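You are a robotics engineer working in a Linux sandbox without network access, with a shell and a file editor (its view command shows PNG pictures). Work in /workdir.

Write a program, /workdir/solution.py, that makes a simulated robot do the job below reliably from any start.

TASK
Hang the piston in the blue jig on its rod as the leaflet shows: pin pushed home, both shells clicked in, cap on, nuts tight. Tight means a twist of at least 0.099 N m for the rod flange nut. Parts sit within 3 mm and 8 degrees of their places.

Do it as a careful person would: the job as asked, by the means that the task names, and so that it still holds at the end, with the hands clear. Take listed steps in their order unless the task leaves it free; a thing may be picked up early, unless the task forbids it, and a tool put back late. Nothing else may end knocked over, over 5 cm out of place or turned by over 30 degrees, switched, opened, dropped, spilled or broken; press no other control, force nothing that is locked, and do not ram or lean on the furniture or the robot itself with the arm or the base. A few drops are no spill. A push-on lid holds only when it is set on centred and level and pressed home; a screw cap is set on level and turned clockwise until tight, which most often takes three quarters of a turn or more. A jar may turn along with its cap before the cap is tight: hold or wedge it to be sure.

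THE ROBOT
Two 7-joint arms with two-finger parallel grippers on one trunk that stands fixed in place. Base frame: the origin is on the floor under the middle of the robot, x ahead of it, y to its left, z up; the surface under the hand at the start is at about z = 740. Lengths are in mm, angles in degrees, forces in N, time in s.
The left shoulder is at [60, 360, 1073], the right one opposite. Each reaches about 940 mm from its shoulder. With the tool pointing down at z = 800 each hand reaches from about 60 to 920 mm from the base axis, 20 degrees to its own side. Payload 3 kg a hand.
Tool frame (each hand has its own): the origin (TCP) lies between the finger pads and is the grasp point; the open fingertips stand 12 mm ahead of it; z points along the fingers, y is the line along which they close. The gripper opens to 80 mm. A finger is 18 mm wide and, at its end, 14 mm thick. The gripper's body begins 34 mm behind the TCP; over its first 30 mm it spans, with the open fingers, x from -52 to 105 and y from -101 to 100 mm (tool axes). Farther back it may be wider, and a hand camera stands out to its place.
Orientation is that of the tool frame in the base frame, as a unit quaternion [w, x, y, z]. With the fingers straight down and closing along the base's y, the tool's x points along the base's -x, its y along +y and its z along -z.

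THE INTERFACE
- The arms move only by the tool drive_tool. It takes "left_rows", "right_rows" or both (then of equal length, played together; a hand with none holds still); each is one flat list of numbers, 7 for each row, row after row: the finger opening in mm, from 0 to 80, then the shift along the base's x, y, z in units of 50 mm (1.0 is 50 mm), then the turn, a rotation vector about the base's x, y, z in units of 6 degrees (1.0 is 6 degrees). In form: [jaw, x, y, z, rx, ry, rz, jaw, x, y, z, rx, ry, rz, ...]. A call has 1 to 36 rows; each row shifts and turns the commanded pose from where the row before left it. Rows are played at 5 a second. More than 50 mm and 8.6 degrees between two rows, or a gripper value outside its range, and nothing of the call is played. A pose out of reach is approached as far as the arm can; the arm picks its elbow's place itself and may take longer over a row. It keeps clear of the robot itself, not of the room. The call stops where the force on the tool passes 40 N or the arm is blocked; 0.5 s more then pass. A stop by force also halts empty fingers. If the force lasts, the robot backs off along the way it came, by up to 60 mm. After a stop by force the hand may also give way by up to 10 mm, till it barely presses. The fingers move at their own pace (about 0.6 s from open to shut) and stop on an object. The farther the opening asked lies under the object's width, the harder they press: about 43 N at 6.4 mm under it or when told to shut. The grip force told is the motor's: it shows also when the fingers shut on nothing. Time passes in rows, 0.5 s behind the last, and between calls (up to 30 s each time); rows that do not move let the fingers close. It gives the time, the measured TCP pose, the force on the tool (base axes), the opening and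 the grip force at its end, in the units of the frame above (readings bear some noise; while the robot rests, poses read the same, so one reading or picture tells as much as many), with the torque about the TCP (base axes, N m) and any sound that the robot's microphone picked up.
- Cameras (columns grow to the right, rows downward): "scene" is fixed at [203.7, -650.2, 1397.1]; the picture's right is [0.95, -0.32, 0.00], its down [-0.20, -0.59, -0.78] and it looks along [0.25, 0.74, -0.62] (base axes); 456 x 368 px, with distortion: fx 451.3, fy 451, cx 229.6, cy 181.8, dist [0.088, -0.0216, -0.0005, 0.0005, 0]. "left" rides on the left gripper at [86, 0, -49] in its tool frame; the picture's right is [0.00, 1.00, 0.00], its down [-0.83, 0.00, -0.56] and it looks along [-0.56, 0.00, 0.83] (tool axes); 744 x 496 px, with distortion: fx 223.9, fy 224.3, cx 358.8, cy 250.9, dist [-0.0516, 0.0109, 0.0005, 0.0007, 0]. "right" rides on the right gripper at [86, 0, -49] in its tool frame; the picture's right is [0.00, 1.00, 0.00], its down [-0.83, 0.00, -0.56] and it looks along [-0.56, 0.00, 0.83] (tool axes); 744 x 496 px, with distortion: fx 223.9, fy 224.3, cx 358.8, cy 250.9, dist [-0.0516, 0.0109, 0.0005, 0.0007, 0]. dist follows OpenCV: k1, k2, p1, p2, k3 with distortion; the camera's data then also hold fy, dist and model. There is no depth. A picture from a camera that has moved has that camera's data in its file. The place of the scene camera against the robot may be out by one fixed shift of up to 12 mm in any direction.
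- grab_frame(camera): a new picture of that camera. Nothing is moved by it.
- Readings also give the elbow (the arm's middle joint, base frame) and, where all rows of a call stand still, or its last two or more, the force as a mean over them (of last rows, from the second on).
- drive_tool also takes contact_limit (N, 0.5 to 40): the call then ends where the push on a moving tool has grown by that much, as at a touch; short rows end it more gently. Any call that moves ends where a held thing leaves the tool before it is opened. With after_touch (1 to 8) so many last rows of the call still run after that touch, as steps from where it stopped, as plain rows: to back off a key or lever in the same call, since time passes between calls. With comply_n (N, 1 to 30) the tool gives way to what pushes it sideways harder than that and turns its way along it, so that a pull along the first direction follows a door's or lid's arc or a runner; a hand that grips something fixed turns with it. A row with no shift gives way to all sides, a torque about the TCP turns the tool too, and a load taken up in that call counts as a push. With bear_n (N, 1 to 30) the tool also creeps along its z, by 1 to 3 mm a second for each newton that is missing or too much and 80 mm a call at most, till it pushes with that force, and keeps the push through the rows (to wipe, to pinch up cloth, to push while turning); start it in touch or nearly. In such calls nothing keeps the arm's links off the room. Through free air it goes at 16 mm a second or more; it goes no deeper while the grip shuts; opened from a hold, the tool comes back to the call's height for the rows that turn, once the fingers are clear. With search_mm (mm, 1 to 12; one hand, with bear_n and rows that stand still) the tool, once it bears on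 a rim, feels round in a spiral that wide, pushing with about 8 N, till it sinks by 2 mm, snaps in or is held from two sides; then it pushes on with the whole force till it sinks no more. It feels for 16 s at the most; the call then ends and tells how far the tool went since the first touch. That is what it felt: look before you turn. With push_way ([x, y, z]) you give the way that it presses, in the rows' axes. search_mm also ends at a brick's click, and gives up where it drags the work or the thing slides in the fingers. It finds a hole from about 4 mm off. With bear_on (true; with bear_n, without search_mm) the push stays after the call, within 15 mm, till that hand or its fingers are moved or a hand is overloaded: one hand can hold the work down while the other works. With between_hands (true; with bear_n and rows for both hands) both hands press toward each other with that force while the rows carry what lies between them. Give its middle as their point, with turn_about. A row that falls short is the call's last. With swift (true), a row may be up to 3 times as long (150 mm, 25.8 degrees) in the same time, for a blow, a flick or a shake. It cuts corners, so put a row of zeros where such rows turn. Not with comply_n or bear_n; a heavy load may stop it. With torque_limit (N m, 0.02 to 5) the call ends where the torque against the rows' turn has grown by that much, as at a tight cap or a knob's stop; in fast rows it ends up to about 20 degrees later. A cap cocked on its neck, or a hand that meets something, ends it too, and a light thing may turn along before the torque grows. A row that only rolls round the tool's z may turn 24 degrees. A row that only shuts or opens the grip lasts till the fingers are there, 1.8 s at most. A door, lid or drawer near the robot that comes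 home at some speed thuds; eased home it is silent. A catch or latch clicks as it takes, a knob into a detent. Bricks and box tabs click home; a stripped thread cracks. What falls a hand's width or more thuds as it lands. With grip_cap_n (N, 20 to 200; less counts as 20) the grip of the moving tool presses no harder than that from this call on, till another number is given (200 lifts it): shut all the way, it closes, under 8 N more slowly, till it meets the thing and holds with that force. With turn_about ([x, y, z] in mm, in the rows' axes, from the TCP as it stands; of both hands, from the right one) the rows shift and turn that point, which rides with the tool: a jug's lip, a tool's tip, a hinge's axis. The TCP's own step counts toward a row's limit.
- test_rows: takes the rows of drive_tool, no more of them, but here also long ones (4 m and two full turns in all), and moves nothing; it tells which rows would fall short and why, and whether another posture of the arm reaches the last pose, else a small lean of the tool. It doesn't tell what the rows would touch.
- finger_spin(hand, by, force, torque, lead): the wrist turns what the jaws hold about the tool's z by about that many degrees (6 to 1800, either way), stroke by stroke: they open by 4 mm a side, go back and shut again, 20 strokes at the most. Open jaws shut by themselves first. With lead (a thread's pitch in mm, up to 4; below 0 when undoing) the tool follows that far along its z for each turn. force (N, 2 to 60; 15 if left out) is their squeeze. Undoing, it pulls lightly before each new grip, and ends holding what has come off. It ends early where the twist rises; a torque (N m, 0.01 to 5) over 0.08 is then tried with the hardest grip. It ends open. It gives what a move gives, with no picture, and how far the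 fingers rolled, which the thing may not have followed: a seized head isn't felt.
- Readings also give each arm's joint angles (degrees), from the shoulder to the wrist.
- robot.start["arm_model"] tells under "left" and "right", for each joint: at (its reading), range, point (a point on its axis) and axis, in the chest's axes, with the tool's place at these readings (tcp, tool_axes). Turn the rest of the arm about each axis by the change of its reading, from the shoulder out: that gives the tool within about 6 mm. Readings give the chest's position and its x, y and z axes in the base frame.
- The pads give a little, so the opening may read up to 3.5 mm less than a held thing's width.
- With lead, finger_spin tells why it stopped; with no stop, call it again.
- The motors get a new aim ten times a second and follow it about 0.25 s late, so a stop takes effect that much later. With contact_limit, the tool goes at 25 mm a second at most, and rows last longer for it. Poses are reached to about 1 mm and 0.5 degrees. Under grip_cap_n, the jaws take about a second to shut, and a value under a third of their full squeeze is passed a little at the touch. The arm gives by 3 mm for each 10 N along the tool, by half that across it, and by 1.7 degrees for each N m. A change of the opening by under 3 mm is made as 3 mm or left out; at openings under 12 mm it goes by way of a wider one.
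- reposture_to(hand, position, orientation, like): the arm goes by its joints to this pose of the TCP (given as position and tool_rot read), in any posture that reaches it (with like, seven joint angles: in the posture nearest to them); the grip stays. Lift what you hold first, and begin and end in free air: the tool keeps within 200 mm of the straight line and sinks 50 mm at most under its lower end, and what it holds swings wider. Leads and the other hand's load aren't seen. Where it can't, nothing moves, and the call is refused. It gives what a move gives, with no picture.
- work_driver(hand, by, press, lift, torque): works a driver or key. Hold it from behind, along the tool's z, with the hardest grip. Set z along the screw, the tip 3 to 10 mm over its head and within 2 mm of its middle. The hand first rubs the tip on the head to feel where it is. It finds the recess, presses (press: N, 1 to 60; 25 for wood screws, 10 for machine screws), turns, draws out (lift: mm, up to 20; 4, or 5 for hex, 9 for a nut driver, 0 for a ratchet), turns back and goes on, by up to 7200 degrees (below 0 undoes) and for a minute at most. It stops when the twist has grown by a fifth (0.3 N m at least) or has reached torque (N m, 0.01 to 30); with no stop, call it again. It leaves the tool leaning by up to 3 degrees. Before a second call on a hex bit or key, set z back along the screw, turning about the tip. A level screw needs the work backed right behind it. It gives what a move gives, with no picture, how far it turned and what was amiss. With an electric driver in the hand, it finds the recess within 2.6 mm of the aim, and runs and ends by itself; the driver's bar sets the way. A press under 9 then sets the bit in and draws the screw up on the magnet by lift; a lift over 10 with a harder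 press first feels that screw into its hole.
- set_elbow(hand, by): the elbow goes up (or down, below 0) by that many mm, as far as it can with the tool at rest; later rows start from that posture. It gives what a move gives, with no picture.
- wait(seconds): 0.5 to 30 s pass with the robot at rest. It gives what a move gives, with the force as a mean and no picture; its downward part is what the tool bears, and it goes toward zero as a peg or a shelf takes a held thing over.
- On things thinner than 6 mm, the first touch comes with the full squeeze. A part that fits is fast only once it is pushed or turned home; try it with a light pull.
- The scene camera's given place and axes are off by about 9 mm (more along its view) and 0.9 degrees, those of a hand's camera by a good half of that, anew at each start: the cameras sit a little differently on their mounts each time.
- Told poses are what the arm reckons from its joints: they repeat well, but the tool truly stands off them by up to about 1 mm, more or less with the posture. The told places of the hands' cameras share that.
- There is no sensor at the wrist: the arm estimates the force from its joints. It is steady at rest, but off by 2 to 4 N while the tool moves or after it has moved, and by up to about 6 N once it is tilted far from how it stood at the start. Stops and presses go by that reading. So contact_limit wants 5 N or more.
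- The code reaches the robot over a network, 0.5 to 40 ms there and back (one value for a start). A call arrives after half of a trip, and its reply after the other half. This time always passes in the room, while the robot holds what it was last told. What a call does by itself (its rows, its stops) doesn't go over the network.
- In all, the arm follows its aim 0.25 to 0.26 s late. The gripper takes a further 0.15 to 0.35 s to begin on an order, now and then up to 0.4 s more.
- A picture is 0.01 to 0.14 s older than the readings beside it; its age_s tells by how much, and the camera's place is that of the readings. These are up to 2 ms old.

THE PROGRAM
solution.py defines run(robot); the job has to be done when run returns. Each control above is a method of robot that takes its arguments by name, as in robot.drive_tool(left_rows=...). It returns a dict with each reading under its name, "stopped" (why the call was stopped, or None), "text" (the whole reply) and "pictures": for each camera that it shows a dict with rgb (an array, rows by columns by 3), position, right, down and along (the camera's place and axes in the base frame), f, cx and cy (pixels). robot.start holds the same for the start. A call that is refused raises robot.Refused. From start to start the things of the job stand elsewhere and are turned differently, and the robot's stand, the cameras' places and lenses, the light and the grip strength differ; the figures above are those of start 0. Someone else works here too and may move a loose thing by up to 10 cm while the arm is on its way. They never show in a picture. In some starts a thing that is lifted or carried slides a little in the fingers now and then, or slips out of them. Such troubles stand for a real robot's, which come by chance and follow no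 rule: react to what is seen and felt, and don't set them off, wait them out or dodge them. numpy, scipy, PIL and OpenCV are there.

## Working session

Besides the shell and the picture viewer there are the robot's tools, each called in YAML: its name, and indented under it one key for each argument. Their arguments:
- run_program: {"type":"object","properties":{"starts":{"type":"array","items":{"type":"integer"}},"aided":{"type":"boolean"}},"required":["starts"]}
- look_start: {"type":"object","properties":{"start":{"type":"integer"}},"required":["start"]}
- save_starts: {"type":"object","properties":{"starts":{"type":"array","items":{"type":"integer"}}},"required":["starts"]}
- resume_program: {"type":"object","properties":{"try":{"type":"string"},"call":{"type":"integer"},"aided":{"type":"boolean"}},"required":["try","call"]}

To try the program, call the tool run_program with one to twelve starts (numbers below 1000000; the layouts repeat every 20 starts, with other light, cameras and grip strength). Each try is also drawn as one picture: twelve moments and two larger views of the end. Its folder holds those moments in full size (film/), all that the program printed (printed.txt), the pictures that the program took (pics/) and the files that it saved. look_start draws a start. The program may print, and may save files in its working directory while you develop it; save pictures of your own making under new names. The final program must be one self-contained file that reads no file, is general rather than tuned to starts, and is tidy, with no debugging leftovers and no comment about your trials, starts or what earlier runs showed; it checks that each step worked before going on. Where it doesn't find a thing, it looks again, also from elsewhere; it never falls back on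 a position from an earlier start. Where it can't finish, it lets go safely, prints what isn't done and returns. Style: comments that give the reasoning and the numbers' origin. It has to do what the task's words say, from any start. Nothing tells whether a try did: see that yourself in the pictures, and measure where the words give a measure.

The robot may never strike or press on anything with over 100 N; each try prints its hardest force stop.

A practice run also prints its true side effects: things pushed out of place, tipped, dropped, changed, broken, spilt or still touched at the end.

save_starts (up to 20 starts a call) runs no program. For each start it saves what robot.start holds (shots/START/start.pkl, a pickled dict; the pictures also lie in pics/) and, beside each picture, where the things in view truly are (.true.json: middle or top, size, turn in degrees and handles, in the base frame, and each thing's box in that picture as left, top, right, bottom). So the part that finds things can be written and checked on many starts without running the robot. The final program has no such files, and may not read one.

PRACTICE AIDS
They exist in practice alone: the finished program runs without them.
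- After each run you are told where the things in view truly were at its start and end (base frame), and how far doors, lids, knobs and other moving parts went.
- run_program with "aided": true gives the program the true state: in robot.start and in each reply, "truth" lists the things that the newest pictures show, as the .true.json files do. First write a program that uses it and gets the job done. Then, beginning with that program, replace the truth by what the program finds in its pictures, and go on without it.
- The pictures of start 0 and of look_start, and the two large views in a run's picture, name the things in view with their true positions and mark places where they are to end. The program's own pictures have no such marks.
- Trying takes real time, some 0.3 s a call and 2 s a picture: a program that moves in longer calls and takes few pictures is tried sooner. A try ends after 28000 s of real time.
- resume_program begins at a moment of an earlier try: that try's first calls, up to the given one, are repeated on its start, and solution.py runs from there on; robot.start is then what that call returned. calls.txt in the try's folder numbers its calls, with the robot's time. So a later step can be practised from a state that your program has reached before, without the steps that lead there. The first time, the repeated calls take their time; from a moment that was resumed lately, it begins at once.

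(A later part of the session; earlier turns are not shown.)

```bash
cd /workdir && cat src/i_job.py
```

```text
# ---------------------------------------------------------------------------------------------
# The job
# ---------------------------------------------------------------------------------------------

TRIES = 12          # for each step
PITCH = 1.25        # of the studs' M8 thread
THREAD = 7.0        # a nut slips over the stud's end till it is this far over the cap
TORQUE = 0.125      # N m: a quarter over the 0.099 asked for, as the wrist's reading is rough
BIG_END = shift(0, 0, ROD_LENGTH)
HOLLOW = 11.2       # this deep in a shell, the corners of shut fingertips are 4 mm over it
# The holes take a miss of about 0.6 mm. They are felt for on a golden spiral, out to 3.2 mm.
SPIRAL = np.vstack([arc(0.5 * np.sqrt(k), 137.5 * k, 0, 1) for k in range(1, 42)])


class Seat:
    """A part's place: its pose T in the frame of a host, and the way out of it from there.

    Along that way the part meets a rim at `rim` if it is off centre; it is fed in down to
    `stop`, and is in from `enough`. From the rim it is tried again at the shifts `tries`. Once
    it is let go it lies in one of the poses `lies` (from its place), most likely the first. In a
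    seat that `hides` it, it is hard to see but can be felt.
    """

    def __init__(self, host, T, rim, stop, enough, way=(0, 0, 1), tries=SPIRAL,
                 lies=(np.eye(4),), hides=False):
        self.host, self.T, self.rim, self.stop, self.enough = host, T, rim, stop, enough
        self.own_way, self.free = np.array(way, float), rim + 12
        self.lies, self.hides = lies, hides
        across = np.eye(3)[self.own_way == 0]
        self.tries = np.vstack([(0, 0), *tries]) @ across

    @property
    def way(self):
        return (self.host.T @ self.T)[:3, :3] @ self.own_way

    def at(self, distance):
        return pose(self.way * distance) @ self.host.T @ self.T

    def landings(self, part):
        return [Body(part.solid, self.at(0) @ T, SEATED, self.at(0)) for T in self.lies]

    def holds(self, part):
        if part.body is None or part.body.held:
            return False
        off = inv(self.at(0)) @ part.body.T
        out = off[:3, 3] @ self.own_way
        tilt = min(angle(off[:3, :3] @ twin[:3, :3] @ self.own_way, self.own_way)
                   for twin in part.kind.twins)
        return norm(off[:3, 3] - out * self.own_way) < 4 and out < self.enough + 2 and tilt < 15


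class Job:
    def __init__(self, robot):
        self.rod, self.cap = Part("rod", ROD_KIND), Part("cap", CAP_KIND)
        self.pin = Part("pin", PIN_KIND)
        self.copper = Part("copper shell", SHELL_KIND, copper=True)
        self.silver = Part("silver shell", SHELL_KIND, copper=False)
        self.nuts = [Part("first nut", NUT_KIND), Part("second nut", NUT_KIND)]
        # Large parts are looked for first, since their edges would mislead the search for small.
        self.scene = Scene([self.rod, self.cap, self.pin, self.copper, self.silver, *self.nuts])
        self.hands = Hands(robot, self.scene)
        self.rolled = dict.fromkeys(self.nuts, 0.0)     # how far each nut has been turned
        self.steps = [
            ("find the jig and the parts", self.look_over),
            ("move the parts that lie close to the jig", self.make_room),
            ("stand the rod in the piston", self.fit_rod),
            ("push the pin home", self.fit_pin),
            ("click the copper shell into the rod", self.fit_copper),
            ("click the silver shell into the cap", self.fit_silver),
            ("put the cap on", self.fit_cap),
            ("tighten the first nut", partial(self.fit_nut, self.nuts[0], -STUD_Y)),
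            ("turn the piston square again", self.square_up),
            ("tighten the second nut", partial(self.fit_nut, self.nuts[1], STUD_Y)),
            ("turn the piston square again", self.square_up),
            ("take the hands clear", self.stand_back),
        ]

    def run(self):
        for k, (_, step) in enumerate(self.steps):
            if not self.attempt(step):
                self.attempt(self.stand_back)
                print("Not done:", "; ".join(name for name, _ in self.steps[k:-1]) or "hands clear")
                return
        print("Done: pin home, both shells clicked in, cap on, both nuts tight.")

    def attempt(self, step, tries=None):
        hands = self.hands
        hands.chosen, hands.failed = None, []
        hands.sounds.clear()
        for _ in range(tries or TRIES):
            try:
                hands.recover()
                step()
                return True
            except Setback as setback:
                print(f"Setback: {setback}")
                if hands.chosen:
                    hands.failed.append(hands.chosen)
        return False

    # ----- what all parts have in common -----

    def route_to(self, part, seat):
        """What it costs to reach the seat with each grip and arm, and so from each way of lying."""
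        kind, finals, lowest = part.kind, {}, max(seat.stop, 0)
        i = np.flatnonzero(kind.final)
        efforts = self.hands.efforts(self.hands.arms, self.scene.room(part.body),
                                     seat.at(lowest) @ kind.grips[i], kind.width[i],
                                     kind.width[i] + LET_GO, seat.way * (seat.free - lowest))
        for arm, (effort, _) in efforts.items():
            costs = np.full(len(kind.grips), np.inf)
            costs[i] = effort
            finals[arm] = kind.any_twin(costs)
        to_go, after = kind.route(np.min(list(finals.values()), 0))
        if not np.isfinite(to_go).any():
            self.hands.failed.clear()
            raise Setback(f"there is no room to fit the {part.name}")
        return Route(to_go, finals, after, lambda T: False)

    def sight(self, host, views):
        """Fit the host anew, from the posture in which the hand will work on it."""
        loose, screens = host is self.cap.body, self.scene.bodies(host)
        if host.solid is PISTON:    # little of it shows behind the hand, so the jig has to help
            jig, bore = self.scene.fixed["jig"], (0, 0, BORE_HEIGHT)
            both = Body(JIG.joined(PISTON, bore), jig.T, (1, 1, 0.3, 0.01, 0.01, 0.3))
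            host.T = pose(apply(refit(both, views, self.scene.bodies(host, jig)).T, bore), host.T)
        found = refit(host, views, screens, NUDGES[:3] * loose)
        if found.score < SURE:      # between the posts the work can turn by 5 degrees either way
            turned = refit(host, views, screens, [(0, 0, 0, 0, 0, a) for a in (5, 10)])
            if turned.score > min(found.score + 0.1, SURE):
                found = turned
        if found.score > DOUBTFUL:
            host.T = found.T
        elif loose:
            self.cap.lose()
            raise Setback("the cap is not where it was left")
        elif found.score < DOUBTFUL / 2:
            raise Setback("the work does not stand in the jig as it did")

    def bring(self, part, seat):
        """Bring the part into its seat. Returns the arm that holds it (None if it lay there)."""
        hands = self.hands
        part.seat = seat
        if seat.holds(part):
            return None
        arm = hands.fetch(part, self.route_to(part, seat), lambda: seat.holds(part))
        if arm is None:
            return None
        twins, lowest = part.kind.twins, max(seat.stop, 0)
        option = hands.choose(f"fit the {part.name}", self.scene.room(),
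                              seat.at(lowest) @ twins @ arm.grip, {arm: 0}, arm.width,
                              arm.width + LET_GO, seat.way * (seat.free - lowest))

        def tool_at(distance):
            return seat.at(distance) @ twins[option.index] @ inv(part.body.T)

        def is_in():
            return (arm.tool[:3, 3] - tool_at(0)[:3, 3]) @ seat.way < seat.enough

        views = hands.inspect(arm, tool_at(seat.free), option.posture, seat.at(seat.rim)[:3, 3])
        if not hands.check_grip(arm, views):
            raise Setback(f"the {part.name} hangs askew in the fingers")
        self.sight(seat.host, views)
        arm.way_out = tool_at(seat.free)
        arm.glide(arm.way_out)
        for aside in seat.tries @ seat.at(0)[:3, :3].T:
            arm.creep(pose(aside) @ tool_at(seat.rim + 3))
            # The arm stops 0.25 s late: slowly over the rim, lest the part turn in the fingers.
            if not arm.creep(pose(aside) @ tool_at(max(seat.rim - 9, seat.stop)), 6, step=0.7):
                arm.creep(pose(aside) @ tool_at(seat.stop), step=2.5)
            if is_in():
                return arm
        raise Setback(f"the {part.name} would not go in")

    def place(self, part, seat):
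        """Bring the part into its seat and leave it there."""
        arm = self.bring(part, seat)
        if arm:
            self.hands.let_go(arm, seat.landings(part)[0])
        return arm

    def bear_on(self, purpose, host, tools, opening, way, without=None):
        """Bring an empty hand, seeing the host on the way, to `way` off one of these tool poses.

        The poses are in the host's frame. Returns the arm, that pose in the base frame, and the
        pictures.
        """
        option = self.hands.choose(purpose, self.scene.room(without), host.T @ np.array(tools),
                                   dict.fromkeys(self.hands.arms, 0), opening, opening, way)
        arm = option.arm
        self.hands.spread(arm, opening)
        views = self.hands.inspect(arm, pose(way) @ option.tool, option.posture, option.tool[:3, 3])
        self.sight(host, views)
        goal = host.T @ tools[option.index]
        arm.way_out = pose(way) @ goal
        arm.glide(arm.way_out)
        return arm, goal, views

    # ----- the steps -----

    def look_over(self):
        scene, hands = self.scene, self.hands
        for arm in hands.arms:
            arm.glide(raised(arm.aim, scene.floor + 70))
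            arm.set_jaw(80)
            arm.mount.T = mount_from_pads(arm.look())
        for arm, y in zip(hands.arms * 2, (80, -80, 280, -280)):
            hands.travel(arm, with_camera_at((520, y, 1170), 0, 20))
            if scene.find_jig(arm.look()):
                views = hands.survey()
                if scene.calibrate(views):
                    scene.take_stock(views)
                    return
        raise Setback("the jig was not found")

    def make_room(self):
        """Move the parts that the standing rod would hem in, while they can still be reached."""
        scene, hands = self.scene, self.hands
        work = Body(ROD.joined(CAP, BIG_END[:3, 3]), scene.fixed["piston"].T)
        later = Room(scene.floor, [work, *scene.fixed.values()])

        def move(part):
            finals = np.where(part.kind.final, 0, np.inf)
            to_go, after = part.kind.route(finals)
            route = Route(to_go, dict.fromkeys(hands.arms, finals), after, None)
            hands.lay_out(part, to_go, after,
                          lambda T: hands.best_grip(part, T, route, ANY_WAY, room=later))

        for part in scene.loose:
            if part.body and part is not self.rod:
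                # A part that stays where it is gets another chance when its turn comes.
                self.attempt(partial(move, part), tries=3)

    def fit_rod(self):
        # The small end comes to stand on the piston's floor, its bore 0.5 mm under the piston's.
        piston = self.scene.fixed["piston"]
        arm = self.place(self.rod, Seat(piston, shift(0, 0, -0.5), rim=29, stop=-4, enough=2.5,
                                        tries=[(0.6 * k * s, 0) for k in range(1, 8)
                                               for s in (1, -1)]))
        rod = Body(ROD, piston.T, (1, 1, 0.3, 0.3, 0.3, 2), piston.T, BIG_END[:3, 3])
        if arm:
            rod = refit(rod, [arm.look()], self.scene.bodies(self.rod.body))
            if rod.score < DOUBTFUL:
                self.rod.lose()
                raise Setback("the rod does not stand in the piston")
        self.scene.loose.remove(self.rod)
        self.scene.fixed["rod"] = rod

    def fit_pin(self):
        # The fingers can carry the pin to 21 mm from home, where it is well into the small end.
        piston = self.scene.fixed["piston"]
        seat = Seat(piston, np.eye(4), rim=58, stop=21, enough=25, way=(-1, 0, 0),
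                    lies=[shift(-out, 0, 0) for out in (21, 28, 35, 42)])
        self.place(self.pin, seat)
        # Home is 2 mm inside the boss. The edge of one finger's tip fits into the bore.
        opening, short = 28, 5
        tools = [shift(-PIN_LENGTH / 2 - short, 0, 0) @ ry(lean) @ TIP_EDGE
                 @ shift(0, side * (opening / 2 + 6.5), 0)
                 for lean in (153, 148) for side in (1, -1)]
        arm, goal, _ = self.bear_on("push the pin", piston, tools, opening, seat.way * 35,
                                    self.pin.body)
        for force in (12, 25):
            arm.creep(pose(-seat.way * (short + 6)) @ goal, force, step=2)
            left = (arm.tool[:3, 3] - goal[:3, 3]) @ seat.way + short
            if left < 1.5:
                break
        arm.withdraw()
        if left > 2.5:
            raise Setback("the pin sticks")
        self.scene.loose.remove(self.pin)

    def press_tools(self, T):
        """Shut fingertips in a shell's hollow: upright, or tilted to pass under the studs."""
        tools = [DOWN @ shift(0, 0, -12.2)] + [
            shift(2, 0, 0) @ ry(-130) @ TIP_EDGE @ rz(camera) for camera in (0, 180)]
        return np.array([T @ shift(0, 0, -HOLLOW) @ rz(side) @ tool
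                         for side in (0, 180) for tool in tools])

    def shell_seat(self, host, T, rim):
        # The shell is let go 7.3 mm high, with the fingertips 1 mm over the joint face.
        lies = [shift(x, 0, 1) @ rx(roll) for x in (0, 4, -4) for roll in (0, 22, -22, 45, -45)]
        return Seat(host, T, rim, stop=SHELL_OVERLAP + 1.8, enough=11.5, tries=circle(1.5, n=4),
                    lies=lies, hides=True)

    def clicked(self):
        return any("snap" in sound for sound in self.hands.sounds)

    def press(self, shell, seat, forces):
        arm, goal, views = self.bear_on(f"press the {shell.name}", seat.host,
                                        self.press_tools(seat.T), 0, UP, shell.body)
        # A shell that lies rolled or askew jams. So the fingertips, spread to cover both its ends,
        # first feel whether one stands over the joint face; the pictures then tell which.
        arm.set_jaw(19)
        arm.creep(shift(0, 0, HOLLOW + 1) @ goal, 6, step=1.5)
        if arm.tool[2, 3] - goal[2, 3] > HOLLOW + 4:
            rolled = [body for body, T in zip(seat.landings(shell), seat.lies) if T[2, 2] < 1]
            screens = self.scene.bodies(shell.body)
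            shell.body = max((settle(body, views, screens) for body in rolled),
                             key=lambda body: body.score)
        else:
            shell.body = seat.landings(shell)[0]
            arm.glide(shift(0, 0, HOLLOW + 6) @ goal)
            arm.set_jaw(0)
            for force in forces:
                if not self.clicked():
                    arm.creep(shift(0, 0, -22) @ goal, force, step=2)
        arm.withdraw()

    def line_up(self, shell, seat):
        """Shut the pads on the faces of the bore, which pushes back a shell that stands out."""
        tools = [seat.T @ twin @ grip.T for twin in HALF_TURN
                 for grip in grips((0, 18, -3), "x", [180, 210, 240, 255, 270], 7, 22)]
        arm, goal, _ = self.bear_on(f"line the {shell.name} up", seat.host, tools, 54, UP,
                                    shell.body)
        if not arm.creep(goal):
            arm.set_jaw(0)
            arm.set_jaw(34)
        arm.withdraw()

    def click_in(self, shell, seat):
        if not self.clicked():
            self.place(shell, seat)
            self.press(shell, seat, (12, 22, 30))
        if not self.clicked():
            self.line_up(shell, seat)
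            self.press(shell, seat, (12, 24, 30, 36))
        if not self.clicked():
            if seat.holds(shell):
                shell.lose()
            raise Setback(f"the {shell.name} did not click")
        self.scene.loose.remove(shell)

    def fit_copper(self):
        rod = self.scene.fixed["rod"]
        self.click_in(self.copper, self.shell_seat(rod, BIG_END, rim=STUD_LENGTH + 10))
        rod.solid = rod.solid.joined(SHELL, BIG_END[:3, 3])

    def fit_silver(self):
        cap, hands = self.cap, self.hands

        def ready(T):
            """The cap lies bore up on the bench, with room to lay the shell in and to press it."""
            if T[2, 2] > -0.995 or T[2, 3] > self.scene.floor + CAP_HEIGHT + 2:
                return False
            room = self.scene.room(cap.body, self.silver.body)
            laying = shift(0, 0, SHELL_OVERLAP + 2) @ T @ rx(180) @ SHELL_KIND.grips[:4]
            options = [hands.easiest(room, tools, dict.fromkeys(hands.arms, 0), 0, 30)
                       for tools in (laying, self.press_tools(T @ rx(180)))]
            return all(option and option.cost < 4.5 for option in options)

        hands.lay_out(cap, *CAP_KIND.route(np.inf, home=BORE_UP), ready)
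        self.click_in(self.silver, self.shell_seat(cap.body, rx(180), rim=SADDLE))
        cap.solid = cap.body.solid = CAP.joined(shell_solid(-1))

    def fit_cap(self):
        rod = self.scene.fixed["rod"]
        self.place(self.cap, Seat(rod, BIG_END, rim=STUD_LENGTH, stop=-4, enough=2.5))
        self.scene.loose.remove(self.cap)
        rod.solid = rod.solid.joined(self.cap.solid, BIG_END[:3, 3])

    def fit_nut(self, nut, y):
        rod = self.scene.fixed["rod"]
        T = BIG_END @ shift(0, y, CAP_HEIGHT)
        seat = Seat(rod, T, rim=STUD_LENGTH - CAP_HEIGHT, stop=3, enough=8.8,
                    lies=[shift(0, 0, z) for z in (THREAD, THREAD / 2, 0)], hides=True)
        tools = T @ NUT_KIND.grips[NUT_KIND.final]

        def height():
            """The tool's height over its last place: 1 mm more, to keep the tips off the cap."""
            return shift(0, 0, max(THREAD - self.rolled[nut] * PITCH / 360, 1))

        arm = self.bring(nut, seat)
        if arm:
            self.rolled[nut], nut.body, arm.part = 0.0, seat.landings(nut)[0], None
        else:
            arm, goal, _ = self.bear_on("turn the nut", rod, height() @ tools, 24, UP / 2, nut.body)
            arm.creep(goal)
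        # The tool does not follow the thread well by itself, so it is set lower between turns.
        for _ in range(8):
            stopped = arm.call("finger_spin", hand=arm.side, by=600, torque=TORQUE, lead=PITCH)
            self.rolled[nut] += arm.readings.pop("fingers rolled", 0)
            arm.aim, arm.jaw = arm.tool, arm.width
            gone = arm.width < 18       # the jaws end 8 mm wider than what they held
            if stopped or gone:
                break
            arm.creep(shift(0, 0, (rod.T @ height() @ tools[0] - arm.aim)[2, 3]) @ arm.aim)
        arm.set_jaw(24)
        arm.way_out = pose(UP) @ arm.aim
        arm.withdraw()
        if gone or not stopped:
            nut.lose()
        # A twist that rises before four fifths of the thread are run down is not the seat's.
        if gone or "torque asked for" not in stopped or self.rolled[nut] < 0.8 * THREAD / PITCH * 360:
            raise Setback(f"the {nut.name} is not tight ({stopped[:80]})")
        self.scene.loose.remove(nut)
        rod.solid = rod.solid.joined(NUT, T[:3, 3])

    def square_up(self):
        """Tightening turns the work till the rod meets the posts. Flat pads turn it back."""
        rod, jig = self.scene.fixed["rod"], self.scene.fixed["jig"]
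        tools = [BIG_END @ shift(0, 0, CAP_HEIGHT + 3) @ rz(side) @ DOWN for side in (90, -90)]
        arm, goal, _ = self.bear_on("turn the piston back", rod, tools, 40, UP)
        back = rz(-turn_of(inv(jig.T) @ rod.T)[2])
        goal = pose(goal[:3, 3], back @ goal)
        if arm.creep(goal):
            raise Setback("the fingers met the cap")
        arm.set_jaw(0)
        arm.set_jaw(40)
        arm.withdraw()
        rod.T = rod.T @ back

    def stand_back(self):
        for arm in self.hands.arms:
            self.hands.park(arm)


def run(robot):
    Job(robot).run()
```

```bash
cd /workdir && sed -n 278,298p src/h_hands.py; cat src/d_vision.py
```

```text
                aimed = with_camera_at(point, heading + off, tilt)
                along = aimed[:3, :3] @ (-0.56, 0, 0.83)
                tools.append(pose(-distance * along) @ aimed)
                costs.append(distance / 60 + abs(off) / 30 + max(-tilt, 0) / 8)
            option = self.easiest(self.scene.room(), np.array(tools),
                                  dict.fromkeys(self.arms, costs), 80, 80)
            if option:
                self.spread(option.arm, 80)
                self.travel(option.arm, option.tool, option.posture)
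                views.append(option.arm.look())
        return views

    def find(self, part):
        """Look for a lost part: in its seat, where it was lost, and all over the work place.

        From afar a small part may show too faintly, so the likeliest places are seen from near.
        """
        def look(point, half):
            if part.body is None and (views := self.look_around(point)):
                self.scene.locate(part, views, point, (half, half))



# ---------------------------------------------------------------------------------------------
# Pictures, and fitting the solids' edges to them
# ---------------------------------------------------------------------------------------------


class Body:
    """A pose to be fitted, with the solid that shows it.

    The prior says how far it is expected from where it starts: three shifts and three turns in
    the axes `frame`, about the point `pivot` of the solid. With no prior it stays as it is.
    A held body's pose is in the tool's frame.
    """

    def __init__(self, solid, T, prior=None, frame=np.eye(3), pivot=(0, 0, 0), held=False):
        self.solid, self.T, self.home, self.held = solid, T.copy(), T.copy(), held
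        self.prior = None if prior is None else np.array(prior, float)
        self.frame, self.pivot = frame[:3, :3], np.array(pivot, float)
        self.score = 0.0

    def placed(self, view):
        return view.tool @ self.T if self.held else self.T

    def again(self, nudge=np.zeros(6)):
        """A copy to be fitted anew from where this one has got to, or from a step beside."""
        body = Body(self.solid, self.T, self.prior, self.frame, self.pivot, self.held)
        body.step(np.asarray(nudge, float))
        body.home = body.T
        return body

    def offset(self):
        moved = apply(self.T, self.pivot) - apply(self.home, self.pivot)
        return np.r_[moved @ self.frame, turn_of(self.T @ inv(self.home)) @ self.frame]

    def step(self, d):
        centre = apply(self.T, self.pivot)
        change = pose(centre + self.frame @ d[:3], turn(self.frame @ d[3:])) @ pose(-centre)
        self.T = change @ self.T


def doubled(v):
    """Flat vectors at twice their angle, and with their length squared."""
    x, y = v[..., 0], v[..., 1]
    return np.stack([x * x - y * y, 2 * x * y], -1)


def told_camera(picture):
    axes = np.array([picture[k] for k in ("right", "down", "along")], float).T
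    return pose(picture["position"], squared(axes))


class View:
    """One picture of a hand camera. The mount (a Body) holds that camera's error."""

    def __init__(self, picture, tool, opening, mount):
        self.told, self.tool, self.opening, self.mount = told_camera(picture), tool, opening, mount
        self.focal = np.array([picture["f"], picture.get("fy", picture["f"])])
        self.middle = np.array([picture["cx"], picture["cy"]])
        self.dist = np.array(picture.get("dist", np.zeros(5)), float)
        rgb = picture["rgb"].astype(np.float32)
        # A common brightness, so that one scale of edge strength serves every exposure.
        self.rgb = cv2.GaussianBlur(rgb * (125 / max(np.percentile(rgb, 75), 30)), (0, 0), 0.6)
        self.size = np.array(rgb.shape[1::-1])
        self.hand = Body(hand_solid(opening), np.eye(4), held=True)
        # Each pixel's edge as a vector at twice its angle: the two sides of a thin wall add up,
        # and speckles cancel. Its length goes from 0 for grain (slope 1) to 1 (slope over 10).
        slopes = [cv2.Sobel(self.rgb, cv2.CV_32F, *d, scale=1 / 8) for d in ((1, 0), (0, 1))]
        edges = doubled(np.stack(slopes, -1)).sum(2)
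        self.edges = edges / (norm(edges) + 25)[..., None]

    @property
    def camera(self):
        return self.told @ self.mount.T

    def adrift(self, body, spread):
        """This view with a mount of its own, which may shift by `spread` across the body's ray.

        Along the ray it may shift by 2% more: blur makes things look larger or smaller by that.
        """
        ray = apply(inv(self.told) @ body.placed(self), body.solid.middle)
        across = unit(np.cross((0, 1, 0), ray))
        view = copy(self)
        view.mount = Body(None, self.mount.T, (spread, spread, spread + 0.02 * norm(ray), *[0.01] * 3),
                          np.c_[across, np.cross(unit(ray), across), unit(ray)])
        return view

    def pixels(self, X):
        """Where points in the camera's frame appear."""
        z = np.maximum(X[..., 2], 1e-3)
        x, y = np.clip(X[..., 0] / z, -3, 3), np.clip(X[..., 1] / z, -3, 3)
        k1, k2, p1, p2, k3 = self.dist
        r = x * x + y * y
        g = 1 + r * (k1 + r * (k2 + r * k3))
        bent = np.stack([x * g + 2 * p1 * x * y + p2 * (r + 2 * x * x),
                         y * g + p1 * (r + 2 * y * y) + 2 * p2 * x * y], -1)
        return bent * self.focal + self.middle

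    def project(self, P):
        return self.pixels(apply(inv(self.camera), P))

    def inside(self, uv, margin=5):
        return ((uv > margin) & (uv < self.size - 1 - margin)).all(-1)

    def sample(self, uv, image=None):
        u, v = (np.atleast_2d(uv[..., k]).astype(np.float32) for k in (0, 1))
        return cv2.remap(self.rgb if image is None else image, u, v, cv2.INTER_LINEAR)

    def shows(self, P, screens):
        """Which of the points (base frame) are in the picture and behind none of the screens."""
        keep = self.inside(self.project(P))
        for screen in screens:
            i, back = np.flatnonzero(keep), inv(screen.placed(self))
            keep[i] = ~screen.solid.hides(apply(back, P[i]), apply(back, self.camera[:3, 3]))
        return keep

    def uncovered(self, screens):
        """A mask that is 0 where the picture shows the hand or one of the screens, else 1."""
        mask = np.ones(self.rgb.shape[:2], np.uint8)
        share = np.arange(4)[:, None] / 4      # the lens bends long edges, so they are cut up
        for screen in (*screens, self.hand):
            to_camera = inv(self.camera) @ screen.placed(self)
            for faces in (f for p in screen.solid.prisms if not p.floor for f in p.faces()):
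                X = apply(to_camera, faces)
                X = X[X[..., 2].min(1) > 5, :, None]
                for face in self.pixels(X + share * (np.roll(X, -1, 1) - X)):
                    cv2.fillPoly(mask, [face.reshape(-1, 2).round().astype(np.int32)], 0)
        return cv2.erode(mask, np.ones((5, 5), np.uint8), borderValue=0).astype(np.float32)

    def edge_near(self, uv, normal, reach):
        """Offset along the normal and strength of the likeliest edge within reach pixels."""
        at = np.arange(-reach - 1, reach + 1.01, 0.5)
        line = uv[:, None] + at[:, None] * normal[:, None]
        aside = (normal[:, ::-1] * (1, -1))[:, None]
        profile = sum(self.sample(line + k * aside) for k in (-1, 0, 1)) / 3
        slope = norm(profile[:, 2:] - profile[:, :-2])
        left, mid, right = slope[:, :-2], slope[:, 1:-1], slope[:, 2:]
        merit = ((mid > left) & (mid >= right)) * np.sqrt(mid) * np.exp(-(at[2:-2] / reach) ** 2)
        best = np.arange(len(uv)), merit.argmax(1)
        a, b, c = left[best], mid[best], right[best]
        offset = at[2:-2][best[1]] + 0.25 * (a - c) / np.minimum(a - 2 * b + c, -1e-6)
        return np.clip(offset, -reach, reach), b * (merit[best] > 0)


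def edge_points(body, view, others, spacing=1.8):
    """Points of the body's edges that the view should show: own place, pixel and normal there."""
    T, solid = body.placed(view), body.solid
    eye = apply(inv(T), view.camera[:3, 3])
    P, along = solid.outline(eye, spacing * norm(eye - solid.middle) / view.focal[0])
    screens = [b for b in others if b is not body] + [view.hand] * bool(solid.prisms)
    keep = view.shows(apply(T, P), screens)
    P, along = P[keep], along[keep]
    uv = view.project(apply(T, P))
    return P, uv, unit(view.project(apply(T, P + 0.1 * along)) - uv)[:, ::-1] * (1, -1)


def match_edges(body, view, others, reach):
    """Edge points of the body, the picture's edges nearest to them, normals and weights."""
    P, uv, normal = edge_points(body, view, others)
    if len(P) < 3:
        return None
    offset, strength = view.edge_near(uv, normal, reach)
    found = uv + normal * offset[:, None]
    parallel = np.clip((unit(view.sample(found, view.edges)[0]) * doubled(normal)).sum(1), 0, 1)
    # Grain gives slopes of about 2 a pixel; from 14 on an edge counts in full.
    return P, found, normal, np.clip((strength - 2.5) / 11.5, 0, 1) * np.sqrt(parallel)


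def agreement(body, views, screens, masks=None):
    """How well the pictures show the body's edges: 0.4 to 0.7 if it is there, else under 0.4.

    Edges that cross the body's own count against it. Where a mask is 0 nothing counts for it.
    """
    total, count = 0.0, 20      # a handful of points may lie on edges by chance
    for k, view in enumerate(views):
        _, uv, normal = edge_points(body, view, screens)
        if len(uv):
            along = (view.sample(uv, view.edges)[0] * doubled(normal)).sum(1)
            total += along @ view.sample(uv, masks[k])[0] if masks else along.sum()
            count += len(uv)
    return float(total / count)


def fit(bodies, views, reaches=(5, 3, 2, 1.5), screens=(), mounts=(), masks=None):
    """Move the bodies (and camera mounts) till their edges lie on the pictures' edges.

    Leaves each body's agreement with the pictures in its score. Returns the first body.
    """
    free = [b for b in (*bodies, *mounts) if b.prior is not None]
    slot = {id(b): slice(6 * k, 6 * k + 6) for k, b in enumerate(free)}
    for reach in reaches:
        matches = [(b, v, m) for b in bodies for v in views
                   for m in [match_edges(b, v, (*bodies, *screens), reach)] if m]
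        for _ in range(3):
            H, g = np.zeros((6 * len(free),) * 2), np.zeros(6 * len(free))
            for b, v, (P, uv, normal, weight) in matches:
                T, camera = b.placed(v), v.camera
                W = apply(T, P)
                X = apply(inv(camera), W)
                now = v.pixels(X)
                miss = ((now - uv) * normal).sum(1)
                slope = np.stack([((v.pixels(X + d) - now) * normal).sum(1)
                                  for d in np.eye(3) * 0.05], 1) / 0.05
                J = np.zeros((len(P), len(g)))
                if id(b) in slot:
                    world = slope @ camera[:3, :3].T
                    axes = v.tool[:3, :3] @ b.frame if b.held else b.frame
                    lever = np.radians(np.cross(W - apply(T, b.pivot), world))
                    J[:, slot[id(b)]] = np.c_[world @ axes, lever @ axes]
                if id(v.mount) in slot:
                    axes = v.mount.T[:3, :3].T @ v.mount.frame
                    lever = np.radians(np.cross(X, slope))
                    J[:, slot[id(v.mount)]] = -np.c_[slope @ axes, lever @ axes]
                # Neighbouring points err together, so each counts as if good to 3 pixels only.
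                w = weight / 9 / (1 + (miss / (0.3 * reach)) ** 2)
                H += (J.T * w) @ J
                g += J.T @ (w * miss)
            for b in free:
                s = slot[id(b)]
                H[s, s] += np.diag(b.prior ** -2)
                g[s] += b.offset() / b.prior ** 2
            change = np.linalg.solve(H, -g)
            for b in free:
                b.step(change[slot[id(b)]])
    for b in bodies:
        b.score = agreement(b, views, (*bodies, *screens), masks)
    return bodies[0]


def settle(body, views, screens, masks=None, reaches=(4, 2.5, 1.5)):
    """Fit one body. Of a few near pictures the last counts most: the hand goes on from there."""
    if len(views) > 3:
        return fit([body], views, reaches, screens, masks=masks)
    views = [view.adrift(body, 0.4 if view is views[-1] else 0.9) for view in views]
    return fit([body], views, reaches, screens, [view.mount for view in views], masks)


def refit(body, views, screens, nudges=(), masks=None):
    """Fit the body anew. Starts that are nudged off it, either way, win only if clearly better."""
    same = settle(body.again(), views, screens, masks)
    others = [settle(body.again(sign * np.array(nudge)), views, screens, masks, (6, 4, 2.5, 1.5))
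              for nudge in nudges for sign in (1, -1)]
    return max([same, *others], key=lambda b: b.score + 0.03 * (b is same))


def hemisphere(count):
    """Evenly spread directions with z >= 0 (a golden spiral)."""
    z, a = (np.arange(count) + 0.5) / count, np.arange(count) * 2.39996
    return np.c_[np.sqrt(1 - z * z) * np.cos(a), np.sqrt(1 - z * z) * np.sin(a), z]


class Search:
    """Looks for one solid in a patch of the room (centre, half sizes in x and y).

    The pictures' edges are carried into grids at several heights over the bench, or over the
    floors that lie on it. An edge that truly lies at a grid's height falls on the same cells
    from all sides, so the solid is found by sliding its edge points over these grids.
    """

    # Edge directions are rounded to these: level ones every 15 degrees, and sloping ones.
    DIRECTIONS = np.vstack([np.c_[arc(1, 0, 165, 12), np.zeros(12)], hemisphere(36)[8:]])
    UNIT = 100      # the grids are large, so they hold small whole numbers

    def __init__(self, solid, views, masks, centre, half, cell, floors=()):
        self.solid, self.views, self.cell, self.layers, self.tensors = solid, views, cell, {}, {}
        self.shape = (2 * np.array(half) / cell).astype(int) + 1
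        # The solid's middle lies in the patch; its edges may stand out of it by this many cells.
        self.margin = int(norm(solid.a - solid.middle).max() / cell) + 2
        size = self.shape + 2 * self.margin
        self.grid = np.stack([*(np.indices(size) - self.margin) * cell, np.zeros(size)], -1)
        self.grid += np.asarray(centre, float) - (*half, 0)
        cells = self.grid.reshape(-1, 3)
        for body, prism in ((b, p) for b in floors for p in b.solid.prisms if p.floor):
            cells[prism.contains(apply(inv(body.T), cells)[:, :2]), 2] = centre[2] + prism.hi
        self.images = []
        for view, clear in zip(views, masks):
            # Edges are widened to half a cell, or they would fall between the cells.
            blur = 0.45 * cell * view.focal[0] / norm(view.camera[:3, 3] - centre)
            edges = cv2.GaussianBlur(view.edges * clear[..., None], (0, 0), blur)
            self.images.append(np.dstack([edges, clear]))

    def tensor(self, level):
        """Q for each cell, such that d Q d says how well an edge along d is seen there."""
        if level not in self.tensors:
            total, count = 0, 0
            for view, image in zip(self.views, self.images):
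                X = apply(inv(view.camera) @ shift(0, 0, level * self.cell), self.grid)
                X = X.astype(np.float32)
                c, s, clear = np.moveaxis(view.sample(view.pixels(X), image), -1, 0)
                x, y = (X[..., k] / np.maximum(X[..., 2], 1) for k in (0, 1))
                # Near pictures count more: they show finer detail.
                weight = (X[..., 2] > 20) / (1 + (X * X).sum(-1) / 350 ** 2)
                c, s = (k * weight / np.sqrt(1 + x * x + y * y) for k in (c, s))
                xz, yz, zz = c * x + s * y, s * x - c * y, c * (y * y - x * x) - 2 * s * x * y
                R = view.camera[:3, :3].astype(np.float32)
                total += np.stack([-c, -s, xz, -s, c, yz, xz, yz, zz], -1) @ np.kron(R, R).T
                count += weight * clear
            # A place that hardly any picture shows gets little evidence.
            mean = total / (count + 0.1 * len(self.views))[..., None]
            self.tensors[level] = np.clip(mean * self.UNIT, -127, 127).round().astype(np.int8)
        return self.tensors[level]

    def layer(self, level, k):
        if (level, k) not in self.layers:
            d = self.DIRECTIONS[k].astype(np.float32)
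            seen = self.tensor(level) @ np.outer(d, d).ravel()
            self.layers[level, k] = seen.round().astype(np.int16)
        return self.layers[level, k]

    def places(self, rest, yaws, count=3, lifts=(0,), points=70):
        """The best (strength, pose) with the solid lying as in `rest`, or `lifts` cells higher."""
        rest = shift(*-apply(rest, self.solid.middle)[:2], 0) @ rest
        # The template holds what is seen from above and from four sides, 30 degrees off.
        eyes = apply(inv(rest), np.vstack([[0, 0, 400], np.c_[circle(200, n=4), [350] * 4]]))
        step = sum(len(self.solid.outline(eye, 1.0)[0]) for eye in eyes) / points
        P, along = map(np.vstack, zip(*[self.solid.outline(eye, step, (k + 0.5) / 5)
                                        for k, eye in enumerate(eyes)]))
        best, which = np.zeros((2, *self.shape), np.int16)
        poses, (w, h) = [], self.shape
        for yaw in yaws:
            T = rz(yaw) @ rest
            cells = np.round(apply(T, P) / self.cell).astype(int) + (self.margin, self.margin, 0)
            kinds = np.abs(along @ T[:3, :3].T @ self.DIRECTIONS.T).argmax(1)
            for lift in lifts:
                score = np.zeros(self.shape, np.int16)
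                for (i, j, level), k in zip(cells.tolist(), kinds.tolist()):
                    score += self.layer(level + lift, k)[i:i + w, j:j + h]
                np.putmask(which, score > best, len(poses))
                np.maximum(best, score, out=best)
                poses.append(shift(0, 0, lift * self.cell) @ T)
        peaks = np.argwhere(best == ndimage.maximum_filter(best, 7))
        peaks = peaks[np.argsort(-best[tuple(peaks.T)])[:count]]
        patch = self.grid[self.margin:, self.margin:]
        return [(best[i, j] / self.UNIT / len(P), pose(patch[i, j]) @ poses[which[i, j]])
                for i, j in peaks]


def mount_from_pads(view):
    """The camera's shift on its mount (up to 20 mm) under which the finger pads lie on edges."""
    to_camera = inv(view.told) @ view.tool
    P, along = pad_solid(view.opening).outline(inv(to_camera)[:3, 3], 2.0)
    X = apply(to_camera, P)
    wanted = -doubled(unit(view.pixels(apply(to_camera, P + 0.1 * along)) - view.pixels(X)))
    edges = cv2.GaussianBlur(view.edges, (0, 0), 0.8)
    across = np.arange(-16, 17)
    shifts = np.stack(np.meshgrid(across, across, np.arange(-20, 21, 1.5)), -1).reshape(-1, 3)
    merit = (view.sample(view.pixels(X - shifts[:, None]), edges) * wanted).sum((1, 2))
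    return pose(shifts[merit.argmax()])


def warmth(shell, views, screens):
    """How much redder than blue a shell's faces look: copper 0.25 to 0.4, silver under 0.1."""
    wall = np.vstack([arc(r, -160, -20, 9) for r in (SADDLE, LINING)])
    P = apply(shell.T, np.c_[np.zeros(len(wall)), wall])
    seen = [v.sample(v.project(P))[0][v.shows(P, [shell, v.hand, *screens])] for v in views]
    rgb = np.vstack(seen)
    return float(np.median((rgb[:, 0] - rgb[:, 2]) / (rgb.sum(1) + 20))) if len(rgb) else 0.0


def six_sidedness(nut, view, screens):
    """How far the edges round a standing nut's top keep to six directions.

    Seen from above, its hexagon gives 0.35 to 0.75 and its round flange under 0.1.
    """
    flat = np.moveaxis(np.mgrid[-9:9.1:0.25, -9:9.1:0.25], 0, -1)
    P = np.dstack([flat, np.full(flat.shape[:2], NUT_HEIGHT / 2)]) + apply(nut.T, NUT.middle)
    dx, dy = np.gradient(view.sample(view.project(P)).sum(-1))
    ring = (norm(flat) > 5.8) & (norm(flat) < 7.7)
    slopes = (dx + 1j * dy)[ring][view.shows(P[ring], [view.hand, *screens])]
    weight = np.abs(slopes) ** 2
    return np.abs(weight @ np.exp(6j * np.angle(slopes))) / weight.sum() if weight.any() else None
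```

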